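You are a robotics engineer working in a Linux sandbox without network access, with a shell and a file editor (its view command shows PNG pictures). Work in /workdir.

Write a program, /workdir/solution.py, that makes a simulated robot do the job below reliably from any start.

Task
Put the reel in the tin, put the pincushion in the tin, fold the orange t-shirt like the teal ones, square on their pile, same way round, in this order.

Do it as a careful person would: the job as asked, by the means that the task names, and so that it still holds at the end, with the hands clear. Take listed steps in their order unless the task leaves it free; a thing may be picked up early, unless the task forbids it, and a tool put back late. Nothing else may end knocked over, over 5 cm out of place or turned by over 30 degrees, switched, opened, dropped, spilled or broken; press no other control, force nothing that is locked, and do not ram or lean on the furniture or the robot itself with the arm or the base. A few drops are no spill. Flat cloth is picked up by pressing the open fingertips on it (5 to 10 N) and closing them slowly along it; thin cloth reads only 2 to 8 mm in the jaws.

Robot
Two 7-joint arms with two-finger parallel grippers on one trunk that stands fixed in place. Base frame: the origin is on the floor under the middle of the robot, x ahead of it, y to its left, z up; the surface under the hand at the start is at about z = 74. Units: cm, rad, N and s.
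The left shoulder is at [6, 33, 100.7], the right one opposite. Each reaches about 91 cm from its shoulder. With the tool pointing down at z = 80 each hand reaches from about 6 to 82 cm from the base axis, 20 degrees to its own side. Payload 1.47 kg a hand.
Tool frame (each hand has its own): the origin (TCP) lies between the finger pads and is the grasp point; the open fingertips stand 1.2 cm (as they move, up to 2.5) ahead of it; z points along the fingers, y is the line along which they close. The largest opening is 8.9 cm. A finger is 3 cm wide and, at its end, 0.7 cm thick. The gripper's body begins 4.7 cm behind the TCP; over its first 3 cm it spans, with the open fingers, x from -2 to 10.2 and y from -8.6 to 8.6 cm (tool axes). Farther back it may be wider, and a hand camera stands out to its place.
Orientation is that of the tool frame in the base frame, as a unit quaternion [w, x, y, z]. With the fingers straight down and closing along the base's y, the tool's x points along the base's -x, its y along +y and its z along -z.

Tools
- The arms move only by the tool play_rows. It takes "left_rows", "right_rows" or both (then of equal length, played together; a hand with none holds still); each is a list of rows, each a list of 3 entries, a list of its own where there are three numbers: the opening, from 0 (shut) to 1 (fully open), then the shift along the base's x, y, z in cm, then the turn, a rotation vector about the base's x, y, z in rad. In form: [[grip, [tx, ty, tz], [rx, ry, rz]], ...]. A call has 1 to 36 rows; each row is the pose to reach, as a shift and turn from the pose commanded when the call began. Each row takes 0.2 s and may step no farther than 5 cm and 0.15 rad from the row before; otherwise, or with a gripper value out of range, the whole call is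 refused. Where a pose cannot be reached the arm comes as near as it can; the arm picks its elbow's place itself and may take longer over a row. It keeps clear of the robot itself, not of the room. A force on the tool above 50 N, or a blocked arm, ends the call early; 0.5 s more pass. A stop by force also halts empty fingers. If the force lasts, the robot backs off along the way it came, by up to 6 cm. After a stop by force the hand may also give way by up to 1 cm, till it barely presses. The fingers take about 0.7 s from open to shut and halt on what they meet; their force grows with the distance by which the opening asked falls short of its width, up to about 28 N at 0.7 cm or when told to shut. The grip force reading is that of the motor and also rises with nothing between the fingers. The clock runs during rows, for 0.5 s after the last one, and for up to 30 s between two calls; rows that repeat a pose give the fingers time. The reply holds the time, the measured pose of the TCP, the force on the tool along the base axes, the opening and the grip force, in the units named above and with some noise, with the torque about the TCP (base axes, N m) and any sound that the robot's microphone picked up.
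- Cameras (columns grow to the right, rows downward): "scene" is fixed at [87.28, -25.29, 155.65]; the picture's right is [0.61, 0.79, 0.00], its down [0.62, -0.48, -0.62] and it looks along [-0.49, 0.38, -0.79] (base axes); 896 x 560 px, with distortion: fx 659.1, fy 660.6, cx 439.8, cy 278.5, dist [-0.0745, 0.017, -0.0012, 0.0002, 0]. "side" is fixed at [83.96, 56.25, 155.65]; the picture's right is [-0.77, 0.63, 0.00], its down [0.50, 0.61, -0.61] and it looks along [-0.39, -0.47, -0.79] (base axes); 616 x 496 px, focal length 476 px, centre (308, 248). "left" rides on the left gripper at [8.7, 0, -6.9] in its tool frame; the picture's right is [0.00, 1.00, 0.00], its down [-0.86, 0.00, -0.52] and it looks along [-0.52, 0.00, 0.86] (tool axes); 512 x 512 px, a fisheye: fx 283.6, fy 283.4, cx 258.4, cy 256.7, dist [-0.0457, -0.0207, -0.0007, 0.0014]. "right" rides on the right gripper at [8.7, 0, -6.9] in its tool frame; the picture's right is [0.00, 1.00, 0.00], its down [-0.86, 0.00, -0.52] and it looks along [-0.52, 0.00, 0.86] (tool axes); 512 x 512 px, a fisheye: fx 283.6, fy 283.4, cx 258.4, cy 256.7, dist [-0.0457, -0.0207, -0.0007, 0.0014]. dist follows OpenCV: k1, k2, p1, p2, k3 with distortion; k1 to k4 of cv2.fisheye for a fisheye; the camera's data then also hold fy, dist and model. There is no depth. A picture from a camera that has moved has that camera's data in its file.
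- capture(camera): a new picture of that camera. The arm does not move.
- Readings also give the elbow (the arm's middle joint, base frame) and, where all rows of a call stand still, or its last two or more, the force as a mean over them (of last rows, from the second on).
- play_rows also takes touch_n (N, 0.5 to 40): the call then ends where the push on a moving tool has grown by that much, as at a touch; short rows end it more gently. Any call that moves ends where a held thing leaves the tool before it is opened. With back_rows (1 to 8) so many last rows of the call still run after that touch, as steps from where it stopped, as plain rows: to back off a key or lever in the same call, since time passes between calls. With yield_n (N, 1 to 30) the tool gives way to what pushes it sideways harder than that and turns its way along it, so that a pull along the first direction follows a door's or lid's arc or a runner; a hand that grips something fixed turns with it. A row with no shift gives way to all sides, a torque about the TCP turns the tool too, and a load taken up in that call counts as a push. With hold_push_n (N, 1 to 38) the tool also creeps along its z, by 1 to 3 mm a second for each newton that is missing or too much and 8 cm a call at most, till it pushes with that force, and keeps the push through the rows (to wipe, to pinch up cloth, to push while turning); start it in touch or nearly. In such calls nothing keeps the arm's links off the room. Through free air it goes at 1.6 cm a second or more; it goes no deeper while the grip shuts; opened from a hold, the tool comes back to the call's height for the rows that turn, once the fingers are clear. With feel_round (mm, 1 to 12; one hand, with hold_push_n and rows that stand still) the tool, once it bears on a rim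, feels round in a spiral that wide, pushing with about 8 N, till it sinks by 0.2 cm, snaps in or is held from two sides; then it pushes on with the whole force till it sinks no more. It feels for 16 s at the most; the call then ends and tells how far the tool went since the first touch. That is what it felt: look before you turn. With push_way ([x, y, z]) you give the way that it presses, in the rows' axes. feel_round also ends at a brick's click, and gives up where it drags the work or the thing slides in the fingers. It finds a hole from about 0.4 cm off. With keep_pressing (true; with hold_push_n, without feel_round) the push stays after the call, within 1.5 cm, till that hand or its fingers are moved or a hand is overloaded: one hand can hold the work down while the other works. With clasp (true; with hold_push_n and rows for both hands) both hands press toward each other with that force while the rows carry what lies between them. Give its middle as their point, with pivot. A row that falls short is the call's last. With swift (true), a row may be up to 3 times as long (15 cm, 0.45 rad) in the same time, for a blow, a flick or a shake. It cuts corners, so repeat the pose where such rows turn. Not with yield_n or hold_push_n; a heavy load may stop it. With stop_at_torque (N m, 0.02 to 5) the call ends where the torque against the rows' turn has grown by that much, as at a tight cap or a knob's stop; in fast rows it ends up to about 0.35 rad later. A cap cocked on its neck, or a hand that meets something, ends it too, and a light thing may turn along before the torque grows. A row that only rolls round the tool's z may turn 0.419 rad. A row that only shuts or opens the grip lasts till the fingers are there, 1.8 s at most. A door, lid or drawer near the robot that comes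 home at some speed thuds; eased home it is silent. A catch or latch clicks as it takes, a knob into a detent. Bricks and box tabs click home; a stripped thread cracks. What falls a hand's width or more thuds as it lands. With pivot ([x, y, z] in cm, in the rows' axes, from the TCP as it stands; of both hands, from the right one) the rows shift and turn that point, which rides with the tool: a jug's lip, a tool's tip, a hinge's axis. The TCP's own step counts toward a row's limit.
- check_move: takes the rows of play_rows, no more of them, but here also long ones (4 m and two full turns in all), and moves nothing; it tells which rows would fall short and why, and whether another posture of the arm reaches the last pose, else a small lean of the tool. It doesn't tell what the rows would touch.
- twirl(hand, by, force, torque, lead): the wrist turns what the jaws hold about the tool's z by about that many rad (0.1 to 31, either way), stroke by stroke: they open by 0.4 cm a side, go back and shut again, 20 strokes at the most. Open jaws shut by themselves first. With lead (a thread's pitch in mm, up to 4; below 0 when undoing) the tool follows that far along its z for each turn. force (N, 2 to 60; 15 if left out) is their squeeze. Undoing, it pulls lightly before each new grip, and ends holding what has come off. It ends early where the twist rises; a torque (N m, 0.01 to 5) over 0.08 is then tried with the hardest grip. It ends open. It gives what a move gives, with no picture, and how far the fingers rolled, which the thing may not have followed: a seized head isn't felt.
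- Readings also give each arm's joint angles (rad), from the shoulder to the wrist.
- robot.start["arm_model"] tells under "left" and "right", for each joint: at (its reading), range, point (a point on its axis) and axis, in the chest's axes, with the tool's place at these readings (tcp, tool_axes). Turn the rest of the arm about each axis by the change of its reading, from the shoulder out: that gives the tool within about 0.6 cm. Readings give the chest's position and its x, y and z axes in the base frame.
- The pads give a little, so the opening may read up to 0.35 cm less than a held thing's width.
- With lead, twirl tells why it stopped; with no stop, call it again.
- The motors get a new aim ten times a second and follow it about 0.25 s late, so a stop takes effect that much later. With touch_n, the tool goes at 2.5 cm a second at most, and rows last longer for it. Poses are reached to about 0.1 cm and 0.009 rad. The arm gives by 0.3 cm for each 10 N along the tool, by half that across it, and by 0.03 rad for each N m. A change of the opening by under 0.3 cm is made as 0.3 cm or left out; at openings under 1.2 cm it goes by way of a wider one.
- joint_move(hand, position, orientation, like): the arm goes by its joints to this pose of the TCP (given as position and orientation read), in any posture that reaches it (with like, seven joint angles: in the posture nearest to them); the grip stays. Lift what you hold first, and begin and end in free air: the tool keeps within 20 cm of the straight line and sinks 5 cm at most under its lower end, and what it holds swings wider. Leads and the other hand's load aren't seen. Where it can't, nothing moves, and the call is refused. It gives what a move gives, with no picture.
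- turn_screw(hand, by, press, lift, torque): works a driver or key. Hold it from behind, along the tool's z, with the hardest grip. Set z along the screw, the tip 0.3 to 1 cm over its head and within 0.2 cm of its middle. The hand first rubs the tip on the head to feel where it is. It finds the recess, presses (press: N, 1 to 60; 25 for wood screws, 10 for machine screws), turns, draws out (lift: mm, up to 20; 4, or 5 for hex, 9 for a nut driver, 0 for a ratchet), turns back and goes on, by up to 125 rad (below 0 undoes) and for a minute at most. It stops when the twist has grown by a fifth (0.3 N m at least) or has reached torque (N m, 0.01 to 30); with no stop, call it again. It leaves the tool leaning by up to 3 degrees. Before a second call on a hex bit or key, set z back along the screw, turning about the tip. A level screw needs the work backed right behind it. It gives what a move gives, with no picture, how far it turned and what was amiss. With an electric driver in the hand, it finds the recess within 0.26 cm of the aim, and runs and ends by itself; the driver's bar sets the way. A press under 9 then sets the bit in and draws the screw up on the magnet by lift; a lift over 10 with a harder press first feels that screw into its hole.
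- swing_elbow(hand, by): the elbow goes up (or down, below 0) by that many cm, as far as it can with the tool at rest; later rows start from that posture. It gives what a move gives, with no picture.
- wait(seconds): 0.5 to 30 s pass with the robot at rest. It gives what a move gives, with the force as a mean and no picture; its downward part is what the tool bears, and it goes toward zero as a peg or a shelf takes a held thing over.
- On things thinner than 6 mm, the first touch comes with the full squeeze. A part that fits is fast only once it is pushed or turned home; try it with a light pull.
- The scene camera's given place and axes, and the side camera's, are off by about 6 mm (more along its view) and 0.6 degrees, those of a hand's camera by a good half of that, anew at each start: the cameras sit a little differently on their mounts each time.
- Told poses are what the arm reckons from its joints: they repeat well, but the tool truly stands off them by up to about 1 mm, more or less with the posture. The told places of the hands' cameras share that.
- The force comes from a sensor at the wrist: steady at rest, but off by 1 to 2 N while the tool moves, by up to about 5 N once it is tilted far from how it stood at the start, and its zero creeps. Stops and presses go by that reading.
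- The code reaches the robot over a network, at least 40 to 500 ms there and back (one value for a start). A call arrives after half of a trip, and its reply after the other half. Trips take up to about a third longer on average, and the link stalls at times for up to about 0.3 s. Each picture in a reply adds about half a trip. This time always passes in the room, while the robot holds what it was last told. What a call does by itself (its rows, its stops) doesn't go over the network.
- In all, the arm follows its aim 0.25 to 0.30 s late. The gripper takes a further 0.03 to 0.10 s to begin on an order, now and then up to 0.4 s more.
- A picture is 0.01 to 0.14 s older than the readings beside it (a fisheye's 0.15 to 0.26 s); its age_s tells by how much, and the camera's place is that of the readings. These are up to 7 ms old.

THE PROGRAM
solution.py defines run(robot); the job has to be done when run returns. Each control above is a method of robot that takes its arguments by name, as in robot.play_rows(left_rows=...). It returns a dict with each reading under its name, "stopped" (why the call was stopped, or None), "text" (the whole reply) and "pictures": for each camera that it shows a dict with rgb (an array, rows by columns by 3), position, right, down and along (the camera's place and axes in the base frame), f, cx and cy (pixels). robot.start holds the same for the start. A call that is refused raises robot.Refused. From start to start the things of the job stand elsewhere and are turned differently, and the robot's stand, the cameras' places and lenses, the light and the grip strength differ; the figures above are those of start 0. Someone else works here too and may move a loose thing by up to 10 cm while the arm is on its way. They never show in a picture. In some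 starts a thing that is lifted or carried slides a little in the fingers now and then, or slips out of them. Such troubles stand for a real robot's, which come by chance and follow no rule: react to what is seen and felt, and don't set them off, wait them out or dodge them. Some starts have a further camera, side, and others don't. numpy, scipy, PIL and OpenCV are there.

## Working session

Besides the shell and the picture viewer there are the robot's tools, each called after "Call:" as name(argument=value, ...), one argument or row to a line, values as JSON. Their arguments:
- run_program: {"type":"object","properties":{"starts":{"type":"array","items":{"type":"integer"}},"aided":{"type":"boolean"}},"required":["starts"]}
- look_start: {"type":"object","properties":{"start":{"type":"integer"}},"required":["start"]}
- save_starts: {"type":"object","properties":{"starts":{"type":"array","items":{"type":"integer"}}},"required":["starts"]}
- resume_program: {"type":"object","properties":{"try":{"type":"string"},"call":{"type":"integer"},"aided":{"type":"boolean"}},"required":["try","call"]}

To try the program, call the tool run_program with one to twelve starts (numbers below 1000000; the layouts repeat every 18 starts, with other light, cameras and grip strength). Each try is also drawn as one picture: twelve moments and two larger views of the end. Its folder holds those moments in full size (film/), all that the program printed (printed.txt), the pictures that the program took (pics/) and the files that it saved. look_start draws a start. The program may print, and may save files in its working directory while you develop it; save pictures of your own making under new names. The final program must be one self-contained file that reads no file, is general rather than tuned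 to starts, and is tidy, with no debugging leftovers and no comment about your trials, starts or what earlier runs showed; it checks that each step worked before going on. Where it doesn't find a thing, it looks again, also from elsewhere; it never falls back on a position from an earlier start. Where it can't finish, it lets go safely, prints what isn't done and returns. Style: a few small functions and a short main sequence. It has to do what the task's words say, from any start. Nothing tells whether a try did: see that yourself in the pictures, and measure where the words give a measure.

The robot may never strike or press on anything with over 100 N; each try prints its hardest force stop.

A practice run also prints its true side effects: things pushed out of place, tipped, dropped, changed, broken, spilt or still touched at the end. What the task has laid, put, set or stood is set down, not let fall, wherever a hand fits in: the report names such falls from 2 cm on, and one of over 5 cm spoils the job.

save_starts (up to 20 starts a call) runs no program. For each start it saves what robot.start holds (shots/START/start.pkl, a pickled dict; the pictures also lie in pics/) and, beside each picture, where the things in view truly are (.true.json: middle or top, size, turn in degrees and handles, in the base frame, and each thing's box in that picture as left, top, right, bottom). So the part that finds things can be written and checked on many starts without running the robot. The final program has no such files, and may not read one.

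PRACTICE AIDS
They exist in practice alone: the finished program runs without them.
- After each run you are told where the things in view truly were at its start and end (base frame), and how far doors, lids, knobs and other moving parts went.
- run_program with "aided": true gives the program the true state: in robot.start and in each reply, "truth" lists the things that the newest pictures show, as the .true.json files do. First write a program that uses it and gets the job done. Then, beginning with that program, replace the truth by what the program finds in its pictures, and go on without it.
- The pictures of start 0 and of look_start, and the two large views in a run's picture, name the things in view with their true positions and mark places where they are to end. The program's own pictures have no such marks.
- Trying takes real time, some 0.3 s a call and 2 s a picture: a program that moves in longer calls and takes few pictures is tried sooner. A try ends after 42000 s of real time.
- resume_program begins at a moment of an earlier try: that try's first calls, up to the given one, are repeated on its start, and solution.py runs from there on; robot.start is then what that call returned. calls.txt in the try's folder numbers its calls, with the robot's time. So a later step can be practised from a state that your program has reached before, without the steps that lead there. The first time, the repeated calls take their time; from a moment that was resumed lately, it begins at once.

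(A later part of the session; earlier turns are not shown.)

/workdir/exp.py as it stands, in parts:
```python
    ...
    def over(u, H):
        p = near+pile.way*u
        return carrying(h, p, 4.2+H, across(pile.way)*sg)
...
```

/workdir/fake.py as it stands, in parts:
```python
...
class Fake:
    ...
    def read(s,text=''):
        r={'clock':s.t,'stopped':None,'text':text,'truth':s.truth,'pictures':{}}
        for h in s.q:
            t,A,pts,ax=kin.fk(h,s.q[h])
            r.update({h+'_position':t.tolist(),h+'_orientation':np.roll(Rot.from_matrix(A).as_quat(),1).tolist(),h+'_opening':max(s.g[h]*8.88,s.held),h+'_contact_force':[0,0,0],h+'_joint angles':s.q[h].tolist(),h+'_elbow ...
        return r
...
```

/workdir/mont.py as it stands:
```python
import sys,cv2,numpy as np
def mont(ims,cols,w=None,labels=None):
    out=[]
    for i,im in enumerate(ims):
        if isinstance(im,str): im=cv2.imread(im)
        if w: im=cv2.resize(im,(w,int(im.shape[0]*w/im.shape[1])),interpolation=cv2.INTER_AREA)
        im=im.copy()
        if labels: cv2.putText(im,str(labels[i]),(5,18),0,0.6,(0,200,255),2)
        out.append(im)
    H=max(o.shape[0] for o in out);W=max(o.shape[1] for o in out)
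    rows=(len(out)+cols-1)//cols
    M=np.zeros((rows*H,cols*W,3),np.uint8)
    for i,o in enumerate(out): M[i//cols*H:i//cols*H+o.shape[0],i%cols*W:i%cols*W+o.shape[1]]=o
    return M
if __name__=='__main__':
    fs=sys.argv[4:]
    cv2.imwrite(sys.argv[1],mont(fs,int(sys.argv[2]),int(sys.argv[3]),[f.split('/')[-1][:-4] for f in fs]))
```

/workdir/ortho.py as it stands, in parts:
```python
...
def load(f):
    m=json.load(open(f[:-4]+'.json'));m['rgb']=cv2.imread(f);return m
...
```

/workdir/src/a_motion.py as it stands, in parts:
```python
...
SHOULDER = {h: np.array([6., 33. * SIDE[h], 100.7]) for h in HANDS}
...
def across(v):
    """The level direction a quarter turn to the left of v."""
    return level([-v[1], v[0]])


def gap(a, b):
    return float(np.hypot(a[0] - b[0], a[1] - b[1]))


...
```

```bash
cd /workdir; cat src/e_air.py; for s in 5 14 4 2 11; do echo "== $s"; grep -E "^(variant|HANG|WRONG|GRAB|span|LAID|pull to|MID|FLAT|AFTER|CORNERS|PINCH|lane)" runs/009_start$s/log.txt | cut -c1-170; done
```

```text
# ---------------------------------------------------------------- opening the shirt in the air

HANG = np.array([59., 17., 131.])     # where the left hand holds the shirt up
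HANG_WAY = np.array([-.47, .88, 0.])  # where the held tip points then, so that the other sleeve hangs toward the right hand


def has_cloth(rig, hand):
    return rig.opening(hand) > .1


def find_flap(scene, toward=None):
    """The flap that sticks out farthest from the heap, or toward a given side: its middle and the way it points."""
    heap = scene.find('shirt')
    view = Map(scene.picture, at(heap.middle, TABLE + 1), 36, .2)
    mask = see_shirt(view, scene.table.covers(view.points))
    cloth, blunt = view.points[mask], view.points[view.morph(mask, cv2.MORPH_OPEN, 5 if toward is None else 2.5)]
    tip = blunt[(np.linalg.norm(blunt - cloth.mean(0), axis=1) if toward is None else blunt @ toward).argmax()]
    flap = cloth[np.linalg.norm(cloth - tip, axis=1) < 6].mean(0)
    return flap, level(unit(tip - flap) + unit(tip - cloth.mean(0)))


def astride(hand, p, camera):
    """Orientation with level fingertips at p and the camera on the given side, or None if out of reach."""
    return squared(hand, at(p, TABLE + 6), camera, beside(hand, p, across(camera)))


def take_flap(rig, p, way):
    """Grip a flap across, with the left hand if it can; returns the hand and whether the tip is on the camera's side."""
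    rated = []
    for hand, side, twist in product(HANDS, (1, -1), (0, 15, -15, 30, -30)):
        turn = astride(hand, p, side * Rot.from_rotvec(UP * np.radians(twist)).apply(way))
        if turn is not None:
            strain = tilt_of(turn) + max(abs(roll_of(hand, p, turn)) - 125, 0) + 20 * (side != SIDE[hand])
            rated.append((strain + .8 * abs(twist) + 55 * (hand == 'right'), hand, side, turn))
    if not rated:
        raise Failed('the shirt is out of reach')
    _, hand, side, turn = min(rated, key=lambda r: r[0])
    slant = turn.apply(UP) @ way
    low = tips_at(p + way * (.7 + 2 * max(slant, 0)), turn, .3 - .3 * abs(slant))
    rig.reach({hand: (low + 6 * UP, turn, 5.6)})
    rig.move({hand: [(low, None, None, 3), (None, None, 0)]})
    return hand, side


def carrying(hand, p, clearance, camera, tilt=0):
    """A waypoint with the fingertips so far above p and the camera on the given side."""
    way = outward(hand, p)
    for back in range(40):
        turn = squared(hand, at(p - back * way, TABLE + clearance + TIPS), camera, way, tilt)
        if turn is not None:
            return tips_at(p - back * way, turn, clearance), turn, None
    raise Failed('a place is out of reach')


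def rise(rig, hand):
    """A waypoint that lifts the shirt off the table."""
    here = rig.place(hand)
    return carrying(hand, here - 6 * outward(hand, here), 38, rig.turn(hand).apply([1, 0, 0]) + 1e-3 * outward(hand, here))


def pass_flap(rig, scene, lane, side):
    """Lay the flap that the right hand holds within the left hand's reach, pointing to the table's edge."""
    inward, spot = scene.table.inward, lane.spot(HEM_DEPTH - 8, 0)
    camera = -side * inward
    rig.move({'right': [rise(rig, 'right'), carrying('right', spot + 30 * inward, 42, camera),
                        carrying('right', spot + 5 * inward, 8, camera), carrying('right', spot, .5, camera),
                        (None, None, 5.), carrying('right', spot, 9, camera)]})
    scene.last['shirt'] = Thing(spot + 14 * inward, inward, 36, 18)


def side_look(target, z, back, tilt=58, jaws=OPEN):
    """The right hand's pose at height z that points at the target from so far away."""
    p = at(target - back * outward('right', target), z)
    return p, rolled('right', p, lean(outward('right', p), tilt), 0), jaws


def hanging(picture, top):
    """The hanging shirt's outline on the upright plane under top that faces the camera."""
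    view = Map(picture, top - 42 * UP, 24, .15, rows=-UP, columns=across(top - picture['position']))
    found = view.blobs(view.morph(view.colour('orange'), cv2.MORPH_OPEN, .5), 4)
    return view, found[0] if found else None


def lowest_tip(rig, top):
    """The lowest point of the shirt that hangs from top, from two looks of the right hand."""
    picture = rig.picture('right')
    view, mask = hanging(picture, top)
    if mask is None:
        return None
    cloth = view.points[mask]
    tip = cloth[cloth[:, 2] < cloth[:, 2].min() + .5].mean(0)
    ray = unit(tip - picture['position'])
    rig.move({'right': side_look(tip, tip[2] + 10, 13)})
    picture = rig.picture('right')
    view, mask = hanging(picture, top)
    if mask is None:
        return None
    eye, normal = np.array(picture['position']), np.cross(*view.axes)
    line = tip + np.arange(-13, 12, .1)[:, None] * ray
    shadows = eye + (line - eye) * (((top - eye) @ normal) / ((line - eye) @ normal))[:, None]
    inside = np.max([view.sample(mask, shadows + d * view.axes[1]) for d in (-.5, 0, .5)], axis=0) > .5
    return line[inside.argmax()] if inside.any() else None


def hang(rig, side):
    """Hold the shirt up in front of the right hand's camera; returns the place above its lowest tips."""
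    turn, top = squared('left', HANG, side * HANG_WAY, outward('left', HANG)), HANG - 8 * HANG_WAY - 4 * outward('left', HANG)
    first = rise(rig, 'left') if rig.place('left')[2] < 100 else (None, None, None)
    rig.move({'left': [first, (HANG, turn, None), (None, None, None, 4)],
              'right': [(None, None, OPEN), side_look(top, 92, 14)]})
    return top


def take_tip(rig, tip):
    """Grip a hanging tip with the right hand."""
    rig.move({'right': [side_look(tip, tip[2] + 3, 6, 70, 5.), side_look(tip, tip[2] + 1.5, -.3, 71, 5.), (None, None, 0)]},
             step=4)
    return has_cloth(rig, 'right')


def spread(table, frame, span, cameras, path):
    """Waypoints for both hands, span apart across the frame, from (depth, clearance) pairs."""
    return {hand: [carrying(hand, table.spot(frame.hem @ table.left + SIDE[hand] * span / 2, depth), clearance, cameras[hand])
                   for depth, clearance in path] for hand in HANDS}


def deepest(table, frame, span, clearance):
    """How far onto the table both hands reach, span apart and at that height."""
    for depth in np.arange(HEM_DEPTH, 0, -1):
        spots = {h: table.spot(frame.hem @ table.left + SIDE[h] * span / 2, depth, clearance + TIPS) for h in HANDS}
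        if all(least_tilt(h, p, outward(h, p)) is not None for h, p in spots.items()):
            return depth
    raise Failed('the two hands do not reach the table together')
== 5
variant ('drape', 0, 'SHSH', 7.6, 'H', 2.2)
lane [86.8  6.4 74. ]
HANG tip [ -5.   -4.2 -38.4] corners [[0.4, 10.5, -23.3], [6.0, -3.0, -39.0], [-5.0, -2.1, -39.3], [1.7, 3.8, -1.6]] neck [ -0.8   7.1 -18.8]
GRAB 0.35 [19.8 10.1  2.1 36.8]
span 40.044429551471886 far 31
LAID [[17.9, -18.7], [14.5, 9.8], [32.0, 21.4], [31.6, -17.8]] neck [33.9 -1.7] 74.3 seen [[17.2, -19.2], [14.4, 10.2]]
pull to 38.0 span 25.93303153987356
FLAT [11.5 26.5] -0.28 corners [[18.7, -4.5], [-6.6, -15.5], [20.6, 6.7], [33.3, -13.4]] neck [31.8 -0.4] res [ 3.7 10.2 13. ]
== 14
variant ('drape', 2, 'SSHH', 8.6, 'H', 3.0)
lane [82.2 27.  74. ]
HANG tip [  2.9  -2.8 -41.9] corners [[-4.7, 6.9, -25.8], [9.0, 3.5, -41.6], [3.3, -2.8, -42.3], [1.4, 4.9, -2.7]] neck [ -2.3   4.2 -21.8]
GRAB 0.31 [19.7  7.5  2.2 38.9]
span 43.187762471916784 far 31
LAID [[18.0, -20.0], [14.8, 10.2], [30.7, 22.7], [31.1, -21.3]] neck [37.  -0.2] 74.3 seen [[17.6, -19.4], [14.6, 9.8]]
pull to 35.0 span 25.753705806183884
FLAT [17.5  1.5] 0.29 corners [[17.4, 7.8], [-8.7, 17.5], [25.5, 15.1], [25.9, 5.4]] neck [29.5  4.6] res [ 2.8  9.6 14.1]
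== 4
variant ('zigzag', 1, 'SSHH', 7.6, 'H', 3.0)
lane [ 70.3 -59.2  74. ]
HANG tip [  6.3  -0.8 -47.1] corners [[-5.1, 3.3, -27.1], [7.3, 7.0, -43.4], [3.9, -1.7, -44.1], [1.1, 5.3, -3.5]] neck [ -3.4   3.2 -23. ]
WRONG TIP
GRAB 0.24 [19.1  8.9  1.5 40.3]
span 45.26492784155491 far 18.0
LAID [[23.7, -20.1], [21.2, 9.0], [31.3, 22.3], [30.7, -22.8]] neck [36.8 -0.7] 75.2 seen [[22.7, -18.6], [20.6, 9.2]]
pull to 15.0 span 24.26251989050448
== 2
variant ('slant', 1, 'SHSH', 8.6, 'H', 2.2)
lane [ 68.3 -54.7  74. ]
HANG tip [  2.6  -1.7 -41.1] corners [[-3.6, 2.6, -26.8], [7.7, 8.3, -42.6], [5.1, -1.9, -43.7], [1.9, 4.6, -2.6]] neck [ -2.8   2.8 -22.7]
WRONG TIP
GRAB 0.24 [18.8  9.5  1.7 40.8]
span 45.14297067508214 far 23.0
LAID [[23.9, -19.9], [20.7, 9.6], [28.8, 23.5], [30.8, -21.2]] neck [37.6  0.4] 75.6 seen [[23.5, -18.3], [20.9, 9.5]]
pull to 19.0 span 24.3256144484252
FLAT [ 4.4 -1.3] 0.28 corners [[-0.6, -13.6], [0.3, 15.2], [36.7, 10.8], [31.9, -23.4]] neck [39.7 -0.1] res [0.5 1.5 2. ]
AFTER S [[-0.3, -9.4], [0.5, 15.0], [36.7, 10.8], [31.1, -0.5]] [76.  74.9 74.1 75.9] [40.  -0.6]
AFTER H [[-0.3, -10.2], [1.7, 2.4], [35.4, 11.0], [30.5, -0.6]] [75.8 76.8 74.1 76. ] [40.2 -0.4]
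== 11
variant ('drape', 2, 'SHSH', 8.6, 'C', 3.0)
lane [ 64.3 -58.3  74. ]
HANG tip [  2.3  -2.3 -39.5] corners [[-4.8, 4.9, -27.1], [9.6, 6.9, -43.2], [3.0, -1.3, -42.3], [1.4, 4.9, -2.4]] neck [ -3.6   5.3 -21. ]
GRAB 0.25 [14.7 11.6  3.8 36.7]
span 40.78910045235147 far 23.0
LAID [[22.7, -18.9], [18.5, 11.8], [33.7, 22.7], [32.1, -19.7]] neck [40.2 -0.4] 74.2 seen [[20.6, -16.6], [18.2, 0.6]]
CORNERS OFF
pull to 19.0 span 26.4
FLAT [ 4.6 -0.8] 0.35 corners [[0.8, -14.9], [1.0, 15.5], [37.2, 12.5], [31.0, -21.5]] neck [40.   0.6] res [0.3 1.2 2.1]
AFTER S [[0.5, -8.2], [1.1, 15.5], [37.2, 12.5], [31.9, -3.4]] [75.2 74.2 74.5 76.6] [40.2  0.3]
AFTER S [[0.6, -8.0], [1.4, 15.8], [37.4, 11.6], [32.0, -3.6]] [75.2 74.2 75.  76.6] [40.   0.2]
AFTER H [[0.4, -7.8], [2.3, 5.6], [36.7, 12.6], [31.8, -3.7]] [75.2 75.4 74.8 76.6] [40.3  0. ]
```

```bash
cd /workdir; for s in 5 14 4; do echo "== $s"; awk '/^LAID/{f=1} f' runs/009_start$s/log.txt | sed -E "s/ q=\[[^]]*\]//g; s/ F\[[^]]*\]//g; s/ r=[0-9]+//" | cut -c1-200 | head -16 | tail -13; done; python3 - <<'E'
import cv2,glob
from mont import mont
fs=[f for s in (5,14,4) for f in sorted(glob.glob(f'/workdir/runs/009_start{s}/c*_scene.png'))[-4:]]
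cv2.imwrite('/workdir/view/b.png',mont(fs,4,400,[f[23:-10] for f in fs]))
E
```

```text
== 5
#73 play_ 3 ['pinch:892', 'pull_hem:1013'] t=138.2 L[67.8,24.8,76.8] o=4.85 e=29 R[70.2,-3.4,76.6] o=4.4 e=-25
#74 play_ 4 ['pinch:897', 'pull_hem:1013'] t=139.8 L[67.8,22.6,76.8] o=3.33 e=28 R[70.1,-1.5,76.8] o=0.33 e=-24
#75 pic c075_scene ['T:955', 'pull_hem:1014'] [[[67.0, 22.0, 74.3], [71.6, -1.5, 74.8], [54.7, -15.1, 74.1], [55.4, 23.9, 75.5]], [52.8, 7.9, 74.3], 0.46, 79.4]
pull to 38.0 span 25.93303153987356
#76 play_ 12 ['pull_hem:1019', 'job:1102'] t=143.7 L[40.6,19.2,107.9] o=3.33 e=35 R[40.6,-6.5,107.9] o=0.33 e=-29
#77 pic c077_scene ['T:955', 'pull_hem:1019'] [[[40.5, -11.8, 76.7], [42.0, -6.6, 105.8], [37.7, -13.1, 75.1], [62.3, 9.8, 75.6]], [49.0, -1.2, 74.9], 0.23, 107.2]
#78 play_ 17 ['pull_hem:1020', 'job:1102'] t=148.3 L[83.7,19.5,77.3] o=3.33 e=27 R[83.4,-7.1,77.4] o=0.33 e=-28
#79 pic c079_scene ['T:955', 'pull_hem:1025'] [[[58.6, -10.6, 74.4], [85.7, -6.9, 76.5], [53.6, -20.8, 74.6], [47.2, 2.1, 63.3]], [44.9, -10.7, 71.8], 0.41, 77.9]
#80 play_ 3 ['let_go:978', 'pull_hem:1031'] t=150.5 L[83.7,19.6,85.4] o=4.45 e=28 R[83.3,-7.0,85.4] o=4.4 e=-29
#81 play_ 24 ['look_at_shirt:687', 'fold_sides:1048'] t=156.9 L[57.9,9.4,113.8] o=4.45 e=28 R[37.0,-44.0,120.0] o=8.88 e=-27
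#82 pic c082_left ['look_at_shirt:687', 'fold_sides:1048'] [[[58.6, -10.6, 74.4], [86.0, -7.2, 74.6], [53.6, -20.8, 74.6], [47.1, 2.1, 63.2]], [44.8, -10.8, 71.7], 0.41, 77.8]
#83 pic c083_scene ['T:955', 'fold_sides:1048'] [[[58.6, -10.6, 74.4], [86.0, -7.2, 74.6], [53.6, -20.8, 74.6], [47.1, 2.1, 63.2]], [44.8, -10.8, 71.7], 0.41, 77.8]
FLAT [11.5 26.5] -0.28 corners [[18.7, -4.5], [-6.6, -15.5], [20.6, 6.7], [33.3, -13.4]] neck [31.8 -0.4] res [ 3.7 10.2 13. ]
== 14
#85 play_ 4 ['pinch:897', 'pull_hem:1013'] t=144.6 L[63.0,43.6,76.8] o=3.13 e=33 R[64.3,19.6,77.0] o=0.31 e=-15
#86 pic c086_scene ['T:955', 'pull_hem:1014'] [[[64.0, 45.0, 74.6], [67.0, 18.8, 74.7], [52.5, 4.2, 75.8], [51.3, 47.9, 74.1]], [45.4, 26.9, 74.4], 0.47, 77.6]
pull to 35.0 span 25.753705806183884
#87 play_ 13 ['pull_hem:1019', 'job:1102'] t=148.8 L[36.2,39.1,107.9] o=3.13 e=37 R[36.2,13.5,107.8] o=0.31 e=-25
#88 pic c088_scene ['T:955', 'pull_hem:1019'] [[[31.0, 16.9, 77.4], [37.3, 12.4, 104.4], [37.6, 9.3, 75.5], [51.6, 19.9, 74.2]], [31.5, 16.8, 65.7], 0.19, 107.3]
#89 play_ 18 ['pull_hem:1020', 'job:1102'] t=154.2 L[77.0,39.4,77.3] o=3.13 e=33 R[75.6,12.7,77.1] o=0.31 e=-21
#90 pic c090_scene ['T:955', 'pull_hem:1025'] [[[50.5, 12.9, 75.3], [78.2, 12.4, 75.1], [44.8, 3.6, 74.5], [41.3, 12.9, 60.4]], [37.9, 12.5, 71.7], 0.34, 77.1]
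#91 play_ 5 ['pull_hem:1028', 'job:1102'] t=156.8 L[79.8,39.9,77.3] o=3.13 e=33 R[75.7,8.7,89.1] o=4.01 e=-26
#92 pic c092_scene ['T:955', 'pull_hem:1029'] [[[50.4, 12.9, 75.3], [78.2, 11.2, 74.8], [44.8, 3.6, 74.5], [41.6, 12.8, 60.3]], [37.9, 12.5, 71.5], 0.35, 77.2]
#93 play_ 3 ['let_go:978', 'pull_hem:1030'] t=159.1 L[79.8,39.8,85.3] o=4.35 e=33
#94 play_ 26 ['look_at_shirt:687', 'fold_sides:1048'] t=165.2 L[52.6,27.8,114.0] o=4.35 e=34 R[37.0,-44.0,120.0] o=8.87 e=-48
#95 swing 0 ['raise_elbow:205', 'look_at_shirt:687'] t=166.7 R[37.0,-44.0,120.0] o=8.87 e=-38
   TEXT ['right hand out of reach, approached as far as the arm can: row 1']
== 4
#92 play_ 3 ['pinch:892', 'pull_hem:1013'] t=157.7 L[63.5,-28.2,76.7] o=4.39 e=15 R[48.0,-50.0,76.6] o=4.49 e=-37
#93 play_ 4 ['pinch:897', 'pull_hem:1013'] t=159.2 L[61.9,-29.7,76.8] o=0.54 e=14 R[49.4,-48.3,76.7] o=0.41 e=-36
#94 pic c094_scene ['T:955', 'pull_hem:1014'] [[[65.2, -30.7, 74.2], [50.4, -49.2, 74.2], [32.9, -54.0, 75.9], [63.6, -21.9, 74.1]], [44.0, -33.5, 75.2], 0.41, 78.0]
pull to 15.0 span 24.26251989050448
#95 play_ 12 ['pull_hem:1022', 'job:1102'] t=163.3 L[52.4,-20.5,121.6] o=0.31 e=24 R[36.6,-39.2,122.0] o=0.41 e=-33
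#96 pic c096_scene ['T:955', 'pull_hem:1022'] [[[54.2, -22.2, 117.9], [37.4, -40.1, 119.4], [32.3, -41.8, 87.8], [48.9, -14.5, 90.0]], [43.3, -28.0, 82.2], 0.18, 121.3]
#97 play_ 18 ['pull_hem:1024', 'job:1102'] t=167.7 L[61.7,-29.3,77.0] o=0.31 e=16 R[46.2,-48.3,77.2] o=0.41 e=-36
#98 pic c098_scene ['T:955', 'pull_hem:1025'] [[[64.1, -31.6, 74.1], [47.1, -49.2, 74.7], [31.2, -42.2, 54.6], [53.3, -16.4, 54.6]], [42.0, -28.3, 48.5], 0.39, 76.6]
#99 play_ 3 ['let_go:978', 'pull_hem:1031'] t=170.2 L[61.6,-29.2,84.9] o=4.35 e=17 R[46.3,-48.2,85.2] o=4.39 e=-35
#100 play_ 23 ['look_at_shirt:687', 'pull_middle:996'] t=175.4 L[36.9,35.9,120.1] o=8.87 e=50 R[48.8,-42.8,108.0] o=4.39 e=-34
#101 swing 0 ['raise_elbow:205', 'look_at_shirt:687'] t=177.1 L[37.0,35.9,120.1] o=8.87 e=35
   TEXT ['left hand out of reach, approached as far as the arm can: row 1']
#102 pic c102_right ['look_at_shirt:687', 'pull_middle:996'] [[[55.1, -26.9, 1.6], [37.5, -40.0, 1.0], [41.0, -34.1, 0.1], [67.6, -13.3, 0.1]], [54.1, -18.8, 0.2], 0.25, 8.3]
```

View /workdir/view/b.png

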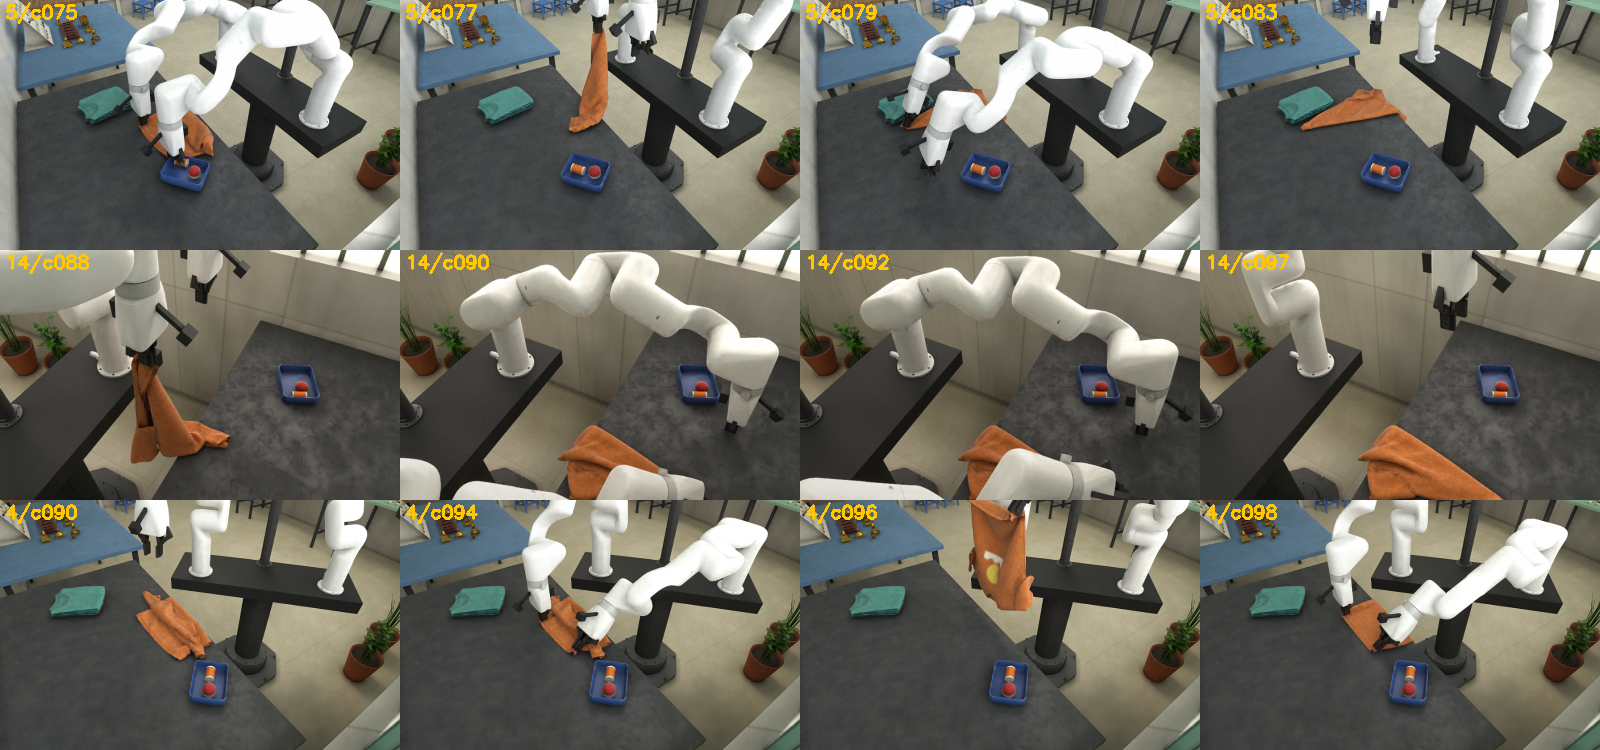

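```bash
cd /workdir
python3 - <<'E'
import pickle,numpy as np,cv2
exec(open('src/a_motion.py').read())
L=pickle.load(open('layouts.pkl','rb'))
from mont import mont
ims=[]
for k in range(18):
    l=L[k];m,w,_,_=l['pile'];inw=l['inward'];left=across(inw);c=across(w)
    d=lambda p:p@inw-l['near']
    cs={n:m+a*11.4*w+b*9.4*c for n,a,b in(('nl',-1,1),('fl',1,1),('nr',-1,-1),('fr',1,-1))}
    print(k,'edge %.0f turn %.0f'%(l['near'],np.degrees(np.arctan2(inw[1],inw[0]))),'pile s=%.0f d=%.0f rel.ang %.0f'%(m@left,d(m),np.degrees(np.arctan2(w@left,w@inw))),'L->',[int(gap(p,SHOULDER['left'])) for p in cs.values()],'R->',[int(gap(p,SHOULDER['right'])) for p in cs.values()],'tin s=%.0f d=%.0f'%(l['tin'][0]@left,d(l['tin'][0])))
    im=np.full((260,300,3),255,np.uint8);P=lambda p:(int(150-(p@left)*2),int(190-d(p)*2))
    cv2.line(im,(0,190),(300,190),(0,0,0));
    for h,col in(('left',(0,0,255)),('right',(255,0,0))):
        for r in(71,84):cv2.circle(im,P(SHOULDER[h]),2*r,col)
    for n,col in(('pile',(150,150,0)),('tin',(200,50,0))):
        m,w,a,b=l[n];c=across(w);cv2.fillPoly(im,[np.array([P(m+i*a/2*w+j*b/2*c) for i,j in((1,1),(1,-1),(-1,-1),(-1,1))])],col)
        if n=='pile':cv2.circle(im,P(m+9*w),4,(0,0,0))
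    ims.append(im)
cv2.imwrite('view/a.png',mont(ims,6,None,list(range(18))))
E
```

```text
0 edge 42 turn 0 pile s=-37 d=36 rel.ang 34 L-> [89, 94, 107, 111] R-> [57, 76, 70, 86] tin s=35 d=16
1 edge 42 turn 0 pile s=-35 d=34 rel.ang 26 L-> [84, 93, 103, 110] R-> [56, 77, 66, 85] tin s=43 d=18
2 edge 47 turn -42 pile s=-27 d=36 rel.ang -33 L-> [104, 127, 103, 125] R-> [52, 71, 42, 64] tin s=37 d=22
3 edge 42 turn 1 pile s=-2 d=32 rel.ang 19 L-> [60, 77, 75, 89] R-> [65, 87, 63, 85] tin s=59 d=23
4 edge 52 turn -44 pile s=-26 d=37 rel.ang -26 L-> [108, 131, 108, 131] R-> [55, 75, 47, 70] tin s=39 d=14
5 edge 47 turn 0 pile s=-22 d=33 rel.ang 11 L-> [77, 94, 92, 106] R-> [63, 86, 64, 87] tin s=34 d=23
6 edge 42 turn 0 pile s=-36 d=35 rel.ang -11 L-> [84, 104, 96, 114] R-> [62, 84, 59, 82] tin s=16 d=11
7 edge 42 turn 0 pile s=-17 d=27 rel.ang -20 L-> [66, 88, 73, 93] R-> [62, 80, 50, 70] tin s=47 d=13
8 edge 47 turn 1 pile s=-4 d=30 rel.ang 33 L-> [65, 77, 82, 92] R-> [64, 86, 68, 89] tin s=57 d=15
9 edge 42 turn 0 pile s=-42 d=22 rel.ang 24 L-> [83, 89, 102, 107] R-> [44, 64, 56, 73] tin s=25 d=34
10 edge 48 turn 0 pile s=-21 d=28 rel.ang -5 L-> [73, 93, 84, 102] R-> [62, 84, 57, 79] tin s=53 d=18
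11 edge 46 turn -42 pile s=-29 d=31 rel.ang -11 L-> [96, 118, 104, 124] R-> [40, 63, 40, 63] tin s=31 d=22
12 edge 42 turn 0 pile s=-31 d=32 rel.ang 29 L-> [81, 89, 100, 106] R-> [54, 75, 64, 83] tin s=36 d=18
13 edge 42 turn 0 pile s=-27 d=19 rel.ang 10 L-> [66, 80, 83, 94] R-> [44, 66, 45, 67] tin s=57 d=19
14 edge 42 turn 0 pile s=-4 d=29 rel.ang 4 L-> [60, 80, 72, 89] R-> [64, 85, 57, 79] tin s=51 d=18
15 edge 47 turn 0 pile s=-27 d=20 rel.ang 34 L-> [74, 79, 93, 97] R-> [46, 67, 56, 75] tin s=36 d=29
16 edge 42 turn 0 pile s=-38 d=35 rel.ang -15 L-> [86, 106, 96, 115] R-> [62, 84, 58, 81] tin s=29 d=23
17 edge 42 turn 0 pile s=-32 d=23 rel.ang 0 L-> [72, 88, 87, 101] R-> [48, 71, 48, 71] tin s=31 d=28
```

View /workdir/view/a.png

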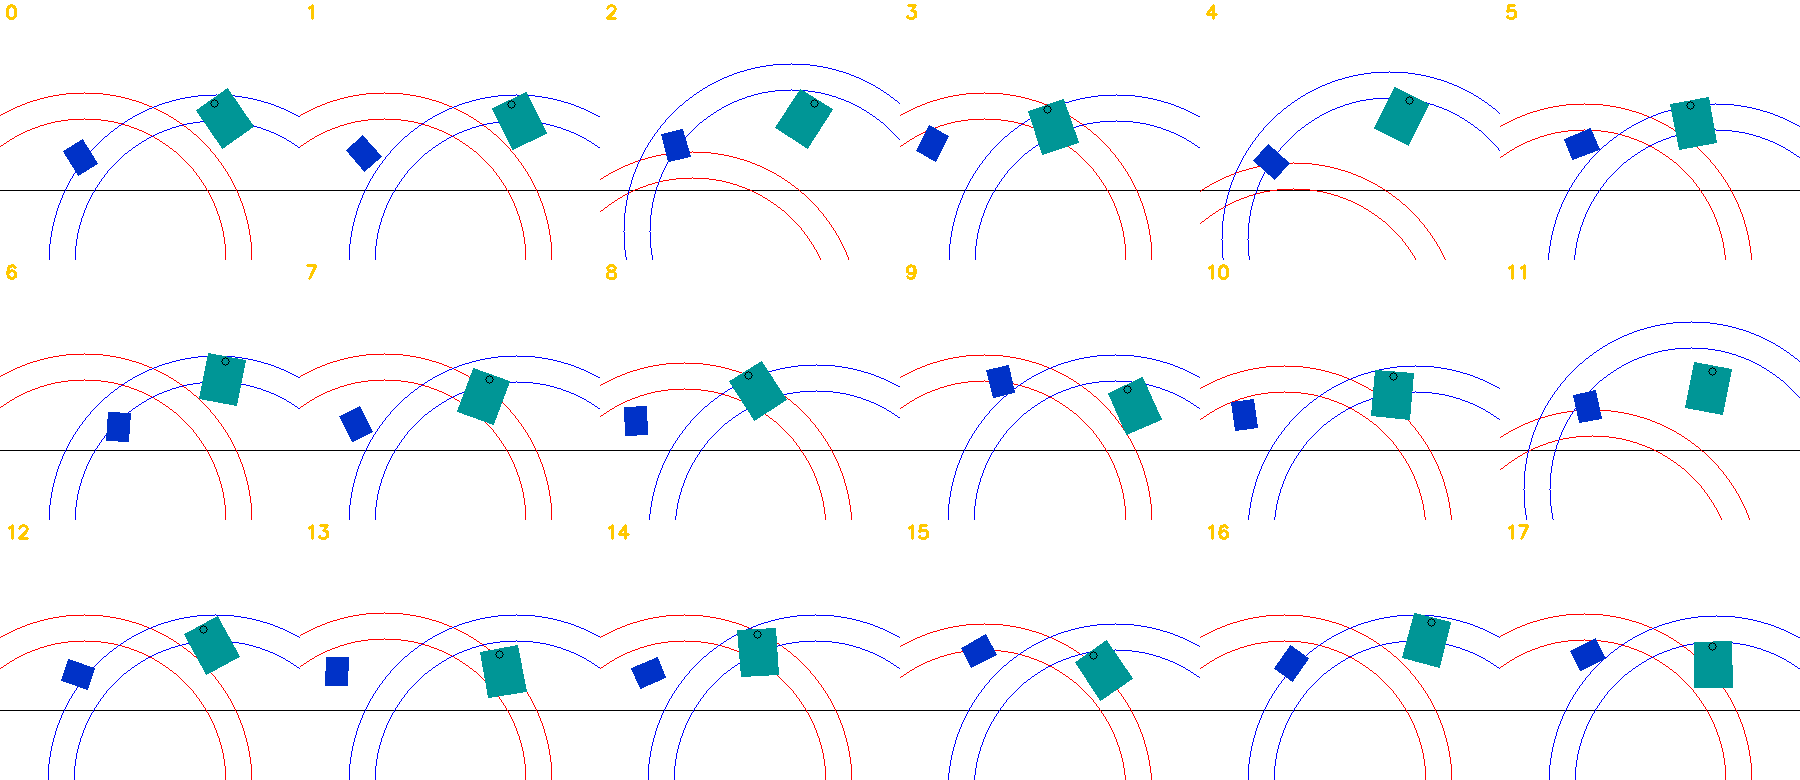

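```bash
cd /workdir; sed -n '88,94p;110,113p' runs/009_start7/calls.txt | cut -c1-150; cat build.sh which.py; sed -n 1,200p src/b_vision.py
```

```text
88 140.4 s capture
89 144.6 s play_rows
90 144.7 s capture
91 147.3 s play_rows
92 153.2 s play_rows
93 153.3 s capture
94 153.6 s capture
110 180.9 s play_rows
111 181.0 s capture
112 181.3 s capture
113 184.3 s play_rows
#!/bin/bash
# build.sh exp  -> experiment build with logging
cd /workdir
if [ "$1" = exp ]; then cat src/[a-y]_*.py src/dbg.py which.py exp.py > solution.py
elif [ "$1" = dbg ]; then cat src/[a-z]_*.py src/dbg.py > solution.py
else cat src/[a-z]_*.py > solution.py; fi
python3 -c "import ast;ast.parse(open('/workdir/solution.py').read())"
WHICH={(39.74, 23.71, 108.97): 0, (37.83, 26.69, 106.56): 1, (46.1, -4.05, 97.48): 2, (38.13, 52.19, 110.51): 3, (46.26, -1.21, 103.63): 4, (37.47, 27.2, 110.48): 5, (41.91, 19.74, 101.53): 6, (49.62, 30.4, 101.66): 7, (41.04, 49.24, 108.72): 8, (43.5, 15.67, 105.31): 9, (48.36, 41.55, 102.19): 10, (45.52, -8.29, 99.76): 11, (40.27, 22.82, 105.77): 12, (38.64, 42.9, 105.39): 13, (41.6, 48.78, 105.79): 14, (38.33, 25.85, 105.91): 15, (44.21, 13.63, 106.52): 16, (44.2, 29.98, 104.23): 17}
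def which(robot): return min(WHICH.items(), key=lambda kv: np.linalg.norm(np.array(kv[0])-robot.start["left_position"]))[1]

# ---------------------------------------------------------------- seeing

HUES = {'orange': (12, 34, .4), 'red': (-15, 11, .42), 'blue': (205, 245, .33), 'teal': (150, 192, .25),
        'yellow': (36, 70, .25)}     # from, to, least saturation


def project(picture, points):
    """Pixel columns and rows of points, and whether the camera has a free view of them."""
    axes = np.array([picture['right'], picture['down'], picture['along']], 'f4')
    x, y, z = np.moveaxis((points - np.array(picture['position'])).astype('f4') @ axes.T, -1, 0)
    k = picture.get('dist', np.zeros(5))
    if picture.get('model') == 'fisheye':
        r = np.hypot(x, y) + 1e-6
        angle = np.arctan2(r, z)
        scale = angle * np.polyval([*k[3::-1], 1], angle ** 2) / r
        u, v = x * scale, y * scale
        between_fingers = (np.abs(u) < .29) & (v < .5) & ((picture.get('jaws') or 0) > 8.5)
        free = (angle < 1.) & ((v < .06) | between_fingers)
    else:
        u, v = x / np.maximum(z, 1), y / np.maximum(z, 1)
        r2 = np.minimum(u * u + v * v, 2)
        scale = np.polyval([k[4], k[1], k[0], 1], r2)
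        u, v, free = u * scale, v * scale, (z > 1) & (r2 < 1.2)
    u, v = u * picture['f'] + picture['cx'], v * picture.get('fy', picture['f']) + picture['cy']
    height, width = picture['rgb'].shape[:2]
    return u.astype('f4'), v.astype('f4'), free & (u > 1) & (v > 1) & (u < width - 2) & (v < height - 2)


class Map:
    """A picture redrawn to scale on a square of a plane, level unless other axes are given."""

    def __init__(self, picture, middle, half, cell, rows=(1, 0, 0), columns=(0, 1, 0)):
        self.cell, self.axes = cell, np.array([rows, columns], float)
        self.origin = middle - half * self.axes.sum(0)
        size = int(2 * half / cell) + 1
        self.points = self.spot(np.moveaxis(np.indices((size, size)), 0, -1))
        u, v, self.seen = project(picture, self.points)
        self.rgb = cv2.remap(picture['rgb'], u, v, cv2.INTER_LINEAR)
        hsv = cv2.cvtColor(cv2.blur(self.rgb.astype('f4') / 255, (2, 2)), cv2.COLOR_RGB2HSV)
        self.hue, self.saturation, self.value = (hsv[..., 0] + 30) % 360 - 30, hsv[..., 1], hsv[..., 2]

    def spot(self, index):
        return self.origin + np.asarray(index) @ self.axes * self.cell

    def sample(self, image, points):
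        index = (points - self.origin) @ self.axes.T / self.cell
        return ndimage.map_coordinates(image.astype('f4'), np.moveaxis(index, -1, 0), order=1)

    def colour(self, name):
        low, high, strength = HUES[name]
        return (self.hue > low) & (self.hue < high) & (self.saturation > strength) & (self.value > .1) & self.seen

    def morph(self, mask, operation, width):
        size = int(width / self.cell) | 1
        disc = cv2.getStructuringElement(cv2.MORPH_ELLIPSE, (size, size))
        return cv2.morphologyEx(mask.astype('u1'), operation, disc) > 0

    def area(self, mask):
        return mask.sum() * self.cell ** 2

    def blobs(self, mask, least, most=np.inf):
        """The filled patches of a mask with an area in the given range, largest first."""
        labels, _ = ndimage.label(ndimage.binary_fill_holes(mask))
        areas = np.bincount(labels.ravel()) * self.cell ** 2
        return [labels == i for i in np.argsort(-areas) if i and least < areas[i] < most]

    def whole(self, mask):
        """Whether a patch lies entirely within what was seen."""
        rim = ndimage.binary_dilation(mask, iterations=2)
        return self.seen[rim].all() and not (rim[[0, -1]].any() or rim[:, [0, -1]].any())

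    def box(self, mask):
        """Middle, long direction, length and width of the smallest rectangle round a patch."""
        middle, (a, b), angle = cv2.minAreaRect(np.argwhere(mask).astype('f4'))
        angle = np.radians(angle if a >= b else angle + 90)
        return Thing(self.spot(middle), np.array([np.cos(angle), np.sin(angle)]) @ self.axes,
                     (max(a, b) + .5) * self.cell, (min(a, b) + .5) * self.cell)


class Thing:
    """A rectangle on the table."""

    def __init__(self, middle, way, length, width):
        self.middle, self.way, self.length, self.width = middle, way, length, width

    def distance(self, points):
        """How far points lie outside the rectangle (below 0: inside)."""
        offset = points - self.middle
        along = np.abs(offset @ self.way) - self.length / 2
        side = np.abs(offset @ across(self.way)) - self.width / 2
        return np.hypot(np.maximum(along, 0), np.maximum(side, 0)) + np.minimum(np.maximum(along, side), 0)

    def outline(self):
        grid = np.linspace(-.5, .5, 5)
        return np.array([self.middle + a * self.length * self.way + b * self.width * across(self.way)
                         for a in grid for b in grid if .5 in (abs(a), abs(b))])


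class Table:
    """The table's near edge: the longest straight step from bright floor to dark top."""

    def __init__(self, pictures):
        points, darker = [], []
        for picture in pictures:
            view = Map(picture, np.array([50., -15., TABLE]), 80, .5)
            slope = np.stack(np.gradient(cv2.GaussianBlur(np.log(view.value + .03), (0, 0), 1.5)), -1)
            steep = np.linalg.norm(slope, axis=-1)
            strong = ndimage.binary_erosion(view.seen, iterations=5) & (steep > .035) & ~view.morph(
                view.saturation > .4, cv2.MORPH_DILATE, 4)
            points.append(view.points[strong][:, :2])
            darker.append(-slope[strong] / steep[strong][:, None])
        points, darker = np.concatenate(points), np.concatenate(darker)
        best = 0
        for angle in np.radians(np.arange(-65, 65.1, .5)):
            way = np.array([np.cos(angle), np.sin(angle)])
            votes, depths = np.histogram(points[darker @ way > .97] @ way, np.arange(28, 70, .5))
            votes = ndimage.gaussian_filter1d(votes.astype(float), 2)
            if votes.max() > best:
                best, self.inward, self.near = votes.max(), at(way, 0), depths[votes.argmax()] + .25
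        if not best:
            raise Failed("the table's edge was not found")
        self.left = across(self.inward)

    def depth(self, points):
        return points @ self.inward - self.near

    def spot(self, sideways, depth, height=0.):
        return self.left * sideways + self.inward * (self.near + depth) + UP * (TABLE + height)

    def covers(self, points):
        return (self.depth(points) > -2) & (self.depth(points) < 66)


def see_small(view, on_table, colour):
    """The reel (orange, with pale ends) or the pincushion (red, on a pale base)."""
    coloured = view.colour(colour) & on_table
    if colour == 'red':
        found = view.blobs(view.morph(coloured, cv2.MORPH_OPEN, 1.2), 5, 30)
    else:
        least = view.rgb.min(-1)
        pale = (least > 1.35 * np.median(least[on_table & view.seen])) & on_table
        shirt = view.morph(view.morph(coloured, cv2.MORPH_CLOSE, .6), cv2.MORPH_OPEN, 5)
        coloured &= ~view.morph(shirt, cv2.MORPH_DILATE, 1)
        pale &= view.morph(coloured, cv2.MORPH_DILATE, 2)
        found = view.blobs(view.morph(view.morph(coloured | pale, cv2.MORPH_CLOSE, .6), cv2.MORPH_OPEN, 1.6), 5, 30)
        found = [b for b in found if view.area(b & pale) > .35 and view.area(b & coloured) > 2]
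        found.sort(key=lambda b: -view.area(b & pale))
    return next((view.box(b) for b in found if view.whole(b)), None)


def see_tin(view, on_table):
    mask = view.morph(view.colour('blue') & on_table, cv2.MORPH_CLOSE, 1.5)
    found = view.blobs(view.morph(mask, cv2.MORPH_OPEN, .8), 90, 280)
    return next((view.box(b) for b in found if view.whole(b)), None)


def see_pile(view, on_table):
    """The teal pile, with its direction toward the collar."""
    found = view.blobs(view.morph(view.colour('teal') & on_table, cv2.MORPH_OPEN, 2), 250, 800)
    if not found or not view.whole(found[0]):
        return None
    pile = view.box(found[0])
    shade = np.log(view.value + .03)
    marks = np.abs(ndimage.gaussian_filter(shade, .3 / view.cell) - ndimage.gaussian_filter(shade, 1. / view.cell))
    ends = [Thing(pile.middle + sign * 5.5 * pile.way, pile.way, 6, 11).distance(view.points) < 0 for sign in (1, -1)]
    if marks[ends[1]].mean() > marks[ends[0]].mean():
        pile.way = -pile.way
    return pile


def see_shirt(view, on_table):
    """The patch that the orange shirt covers, or None."""
    mask = view.morph(view.colour('orange') & on_table, cv2.MORPH_CLOSE, .8)
    found = view.blobs(view.morph(mask, cv2.MORPH_OPEN, .8), 120)
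    return found[0] if found else None


def see_heap(view, on_table):
    mask = see_shirt(view, on_table)
    return view.box(mask) if mask is not None and view.whole(mask) else None


SEEN_AT = {'reel': 1.6, 'pincushion': 2.2, 'tin': 3.2, 'pile': 4., 'shirt': 1.}    # height of each outline


def see(name, picture, table, near=None):
    """Find a thing in a picture, near a given place or anywhere on the table; None if it isn't there."""
    z = TABLE + SEEN_AT[name]
    if near is None:
        view = Map(picture, at(picture['position'], z), 55, .25)
    else:
        view = Map(picture, at(near, z), 34 if name in ('pile', 'shirt') else 22, .15)
    on_table = table.covers(view.points) & view.seen
    if not on_table.any():
        return None
    if name in ('reel', 'pincushion'):
        return see_small(view, on_table, 'orange' if name == 'reel' else 'red')
    return {'tin': see_tin, 'pile': see_pile, 'shirt': see_heap}[name](view, on_table)
```

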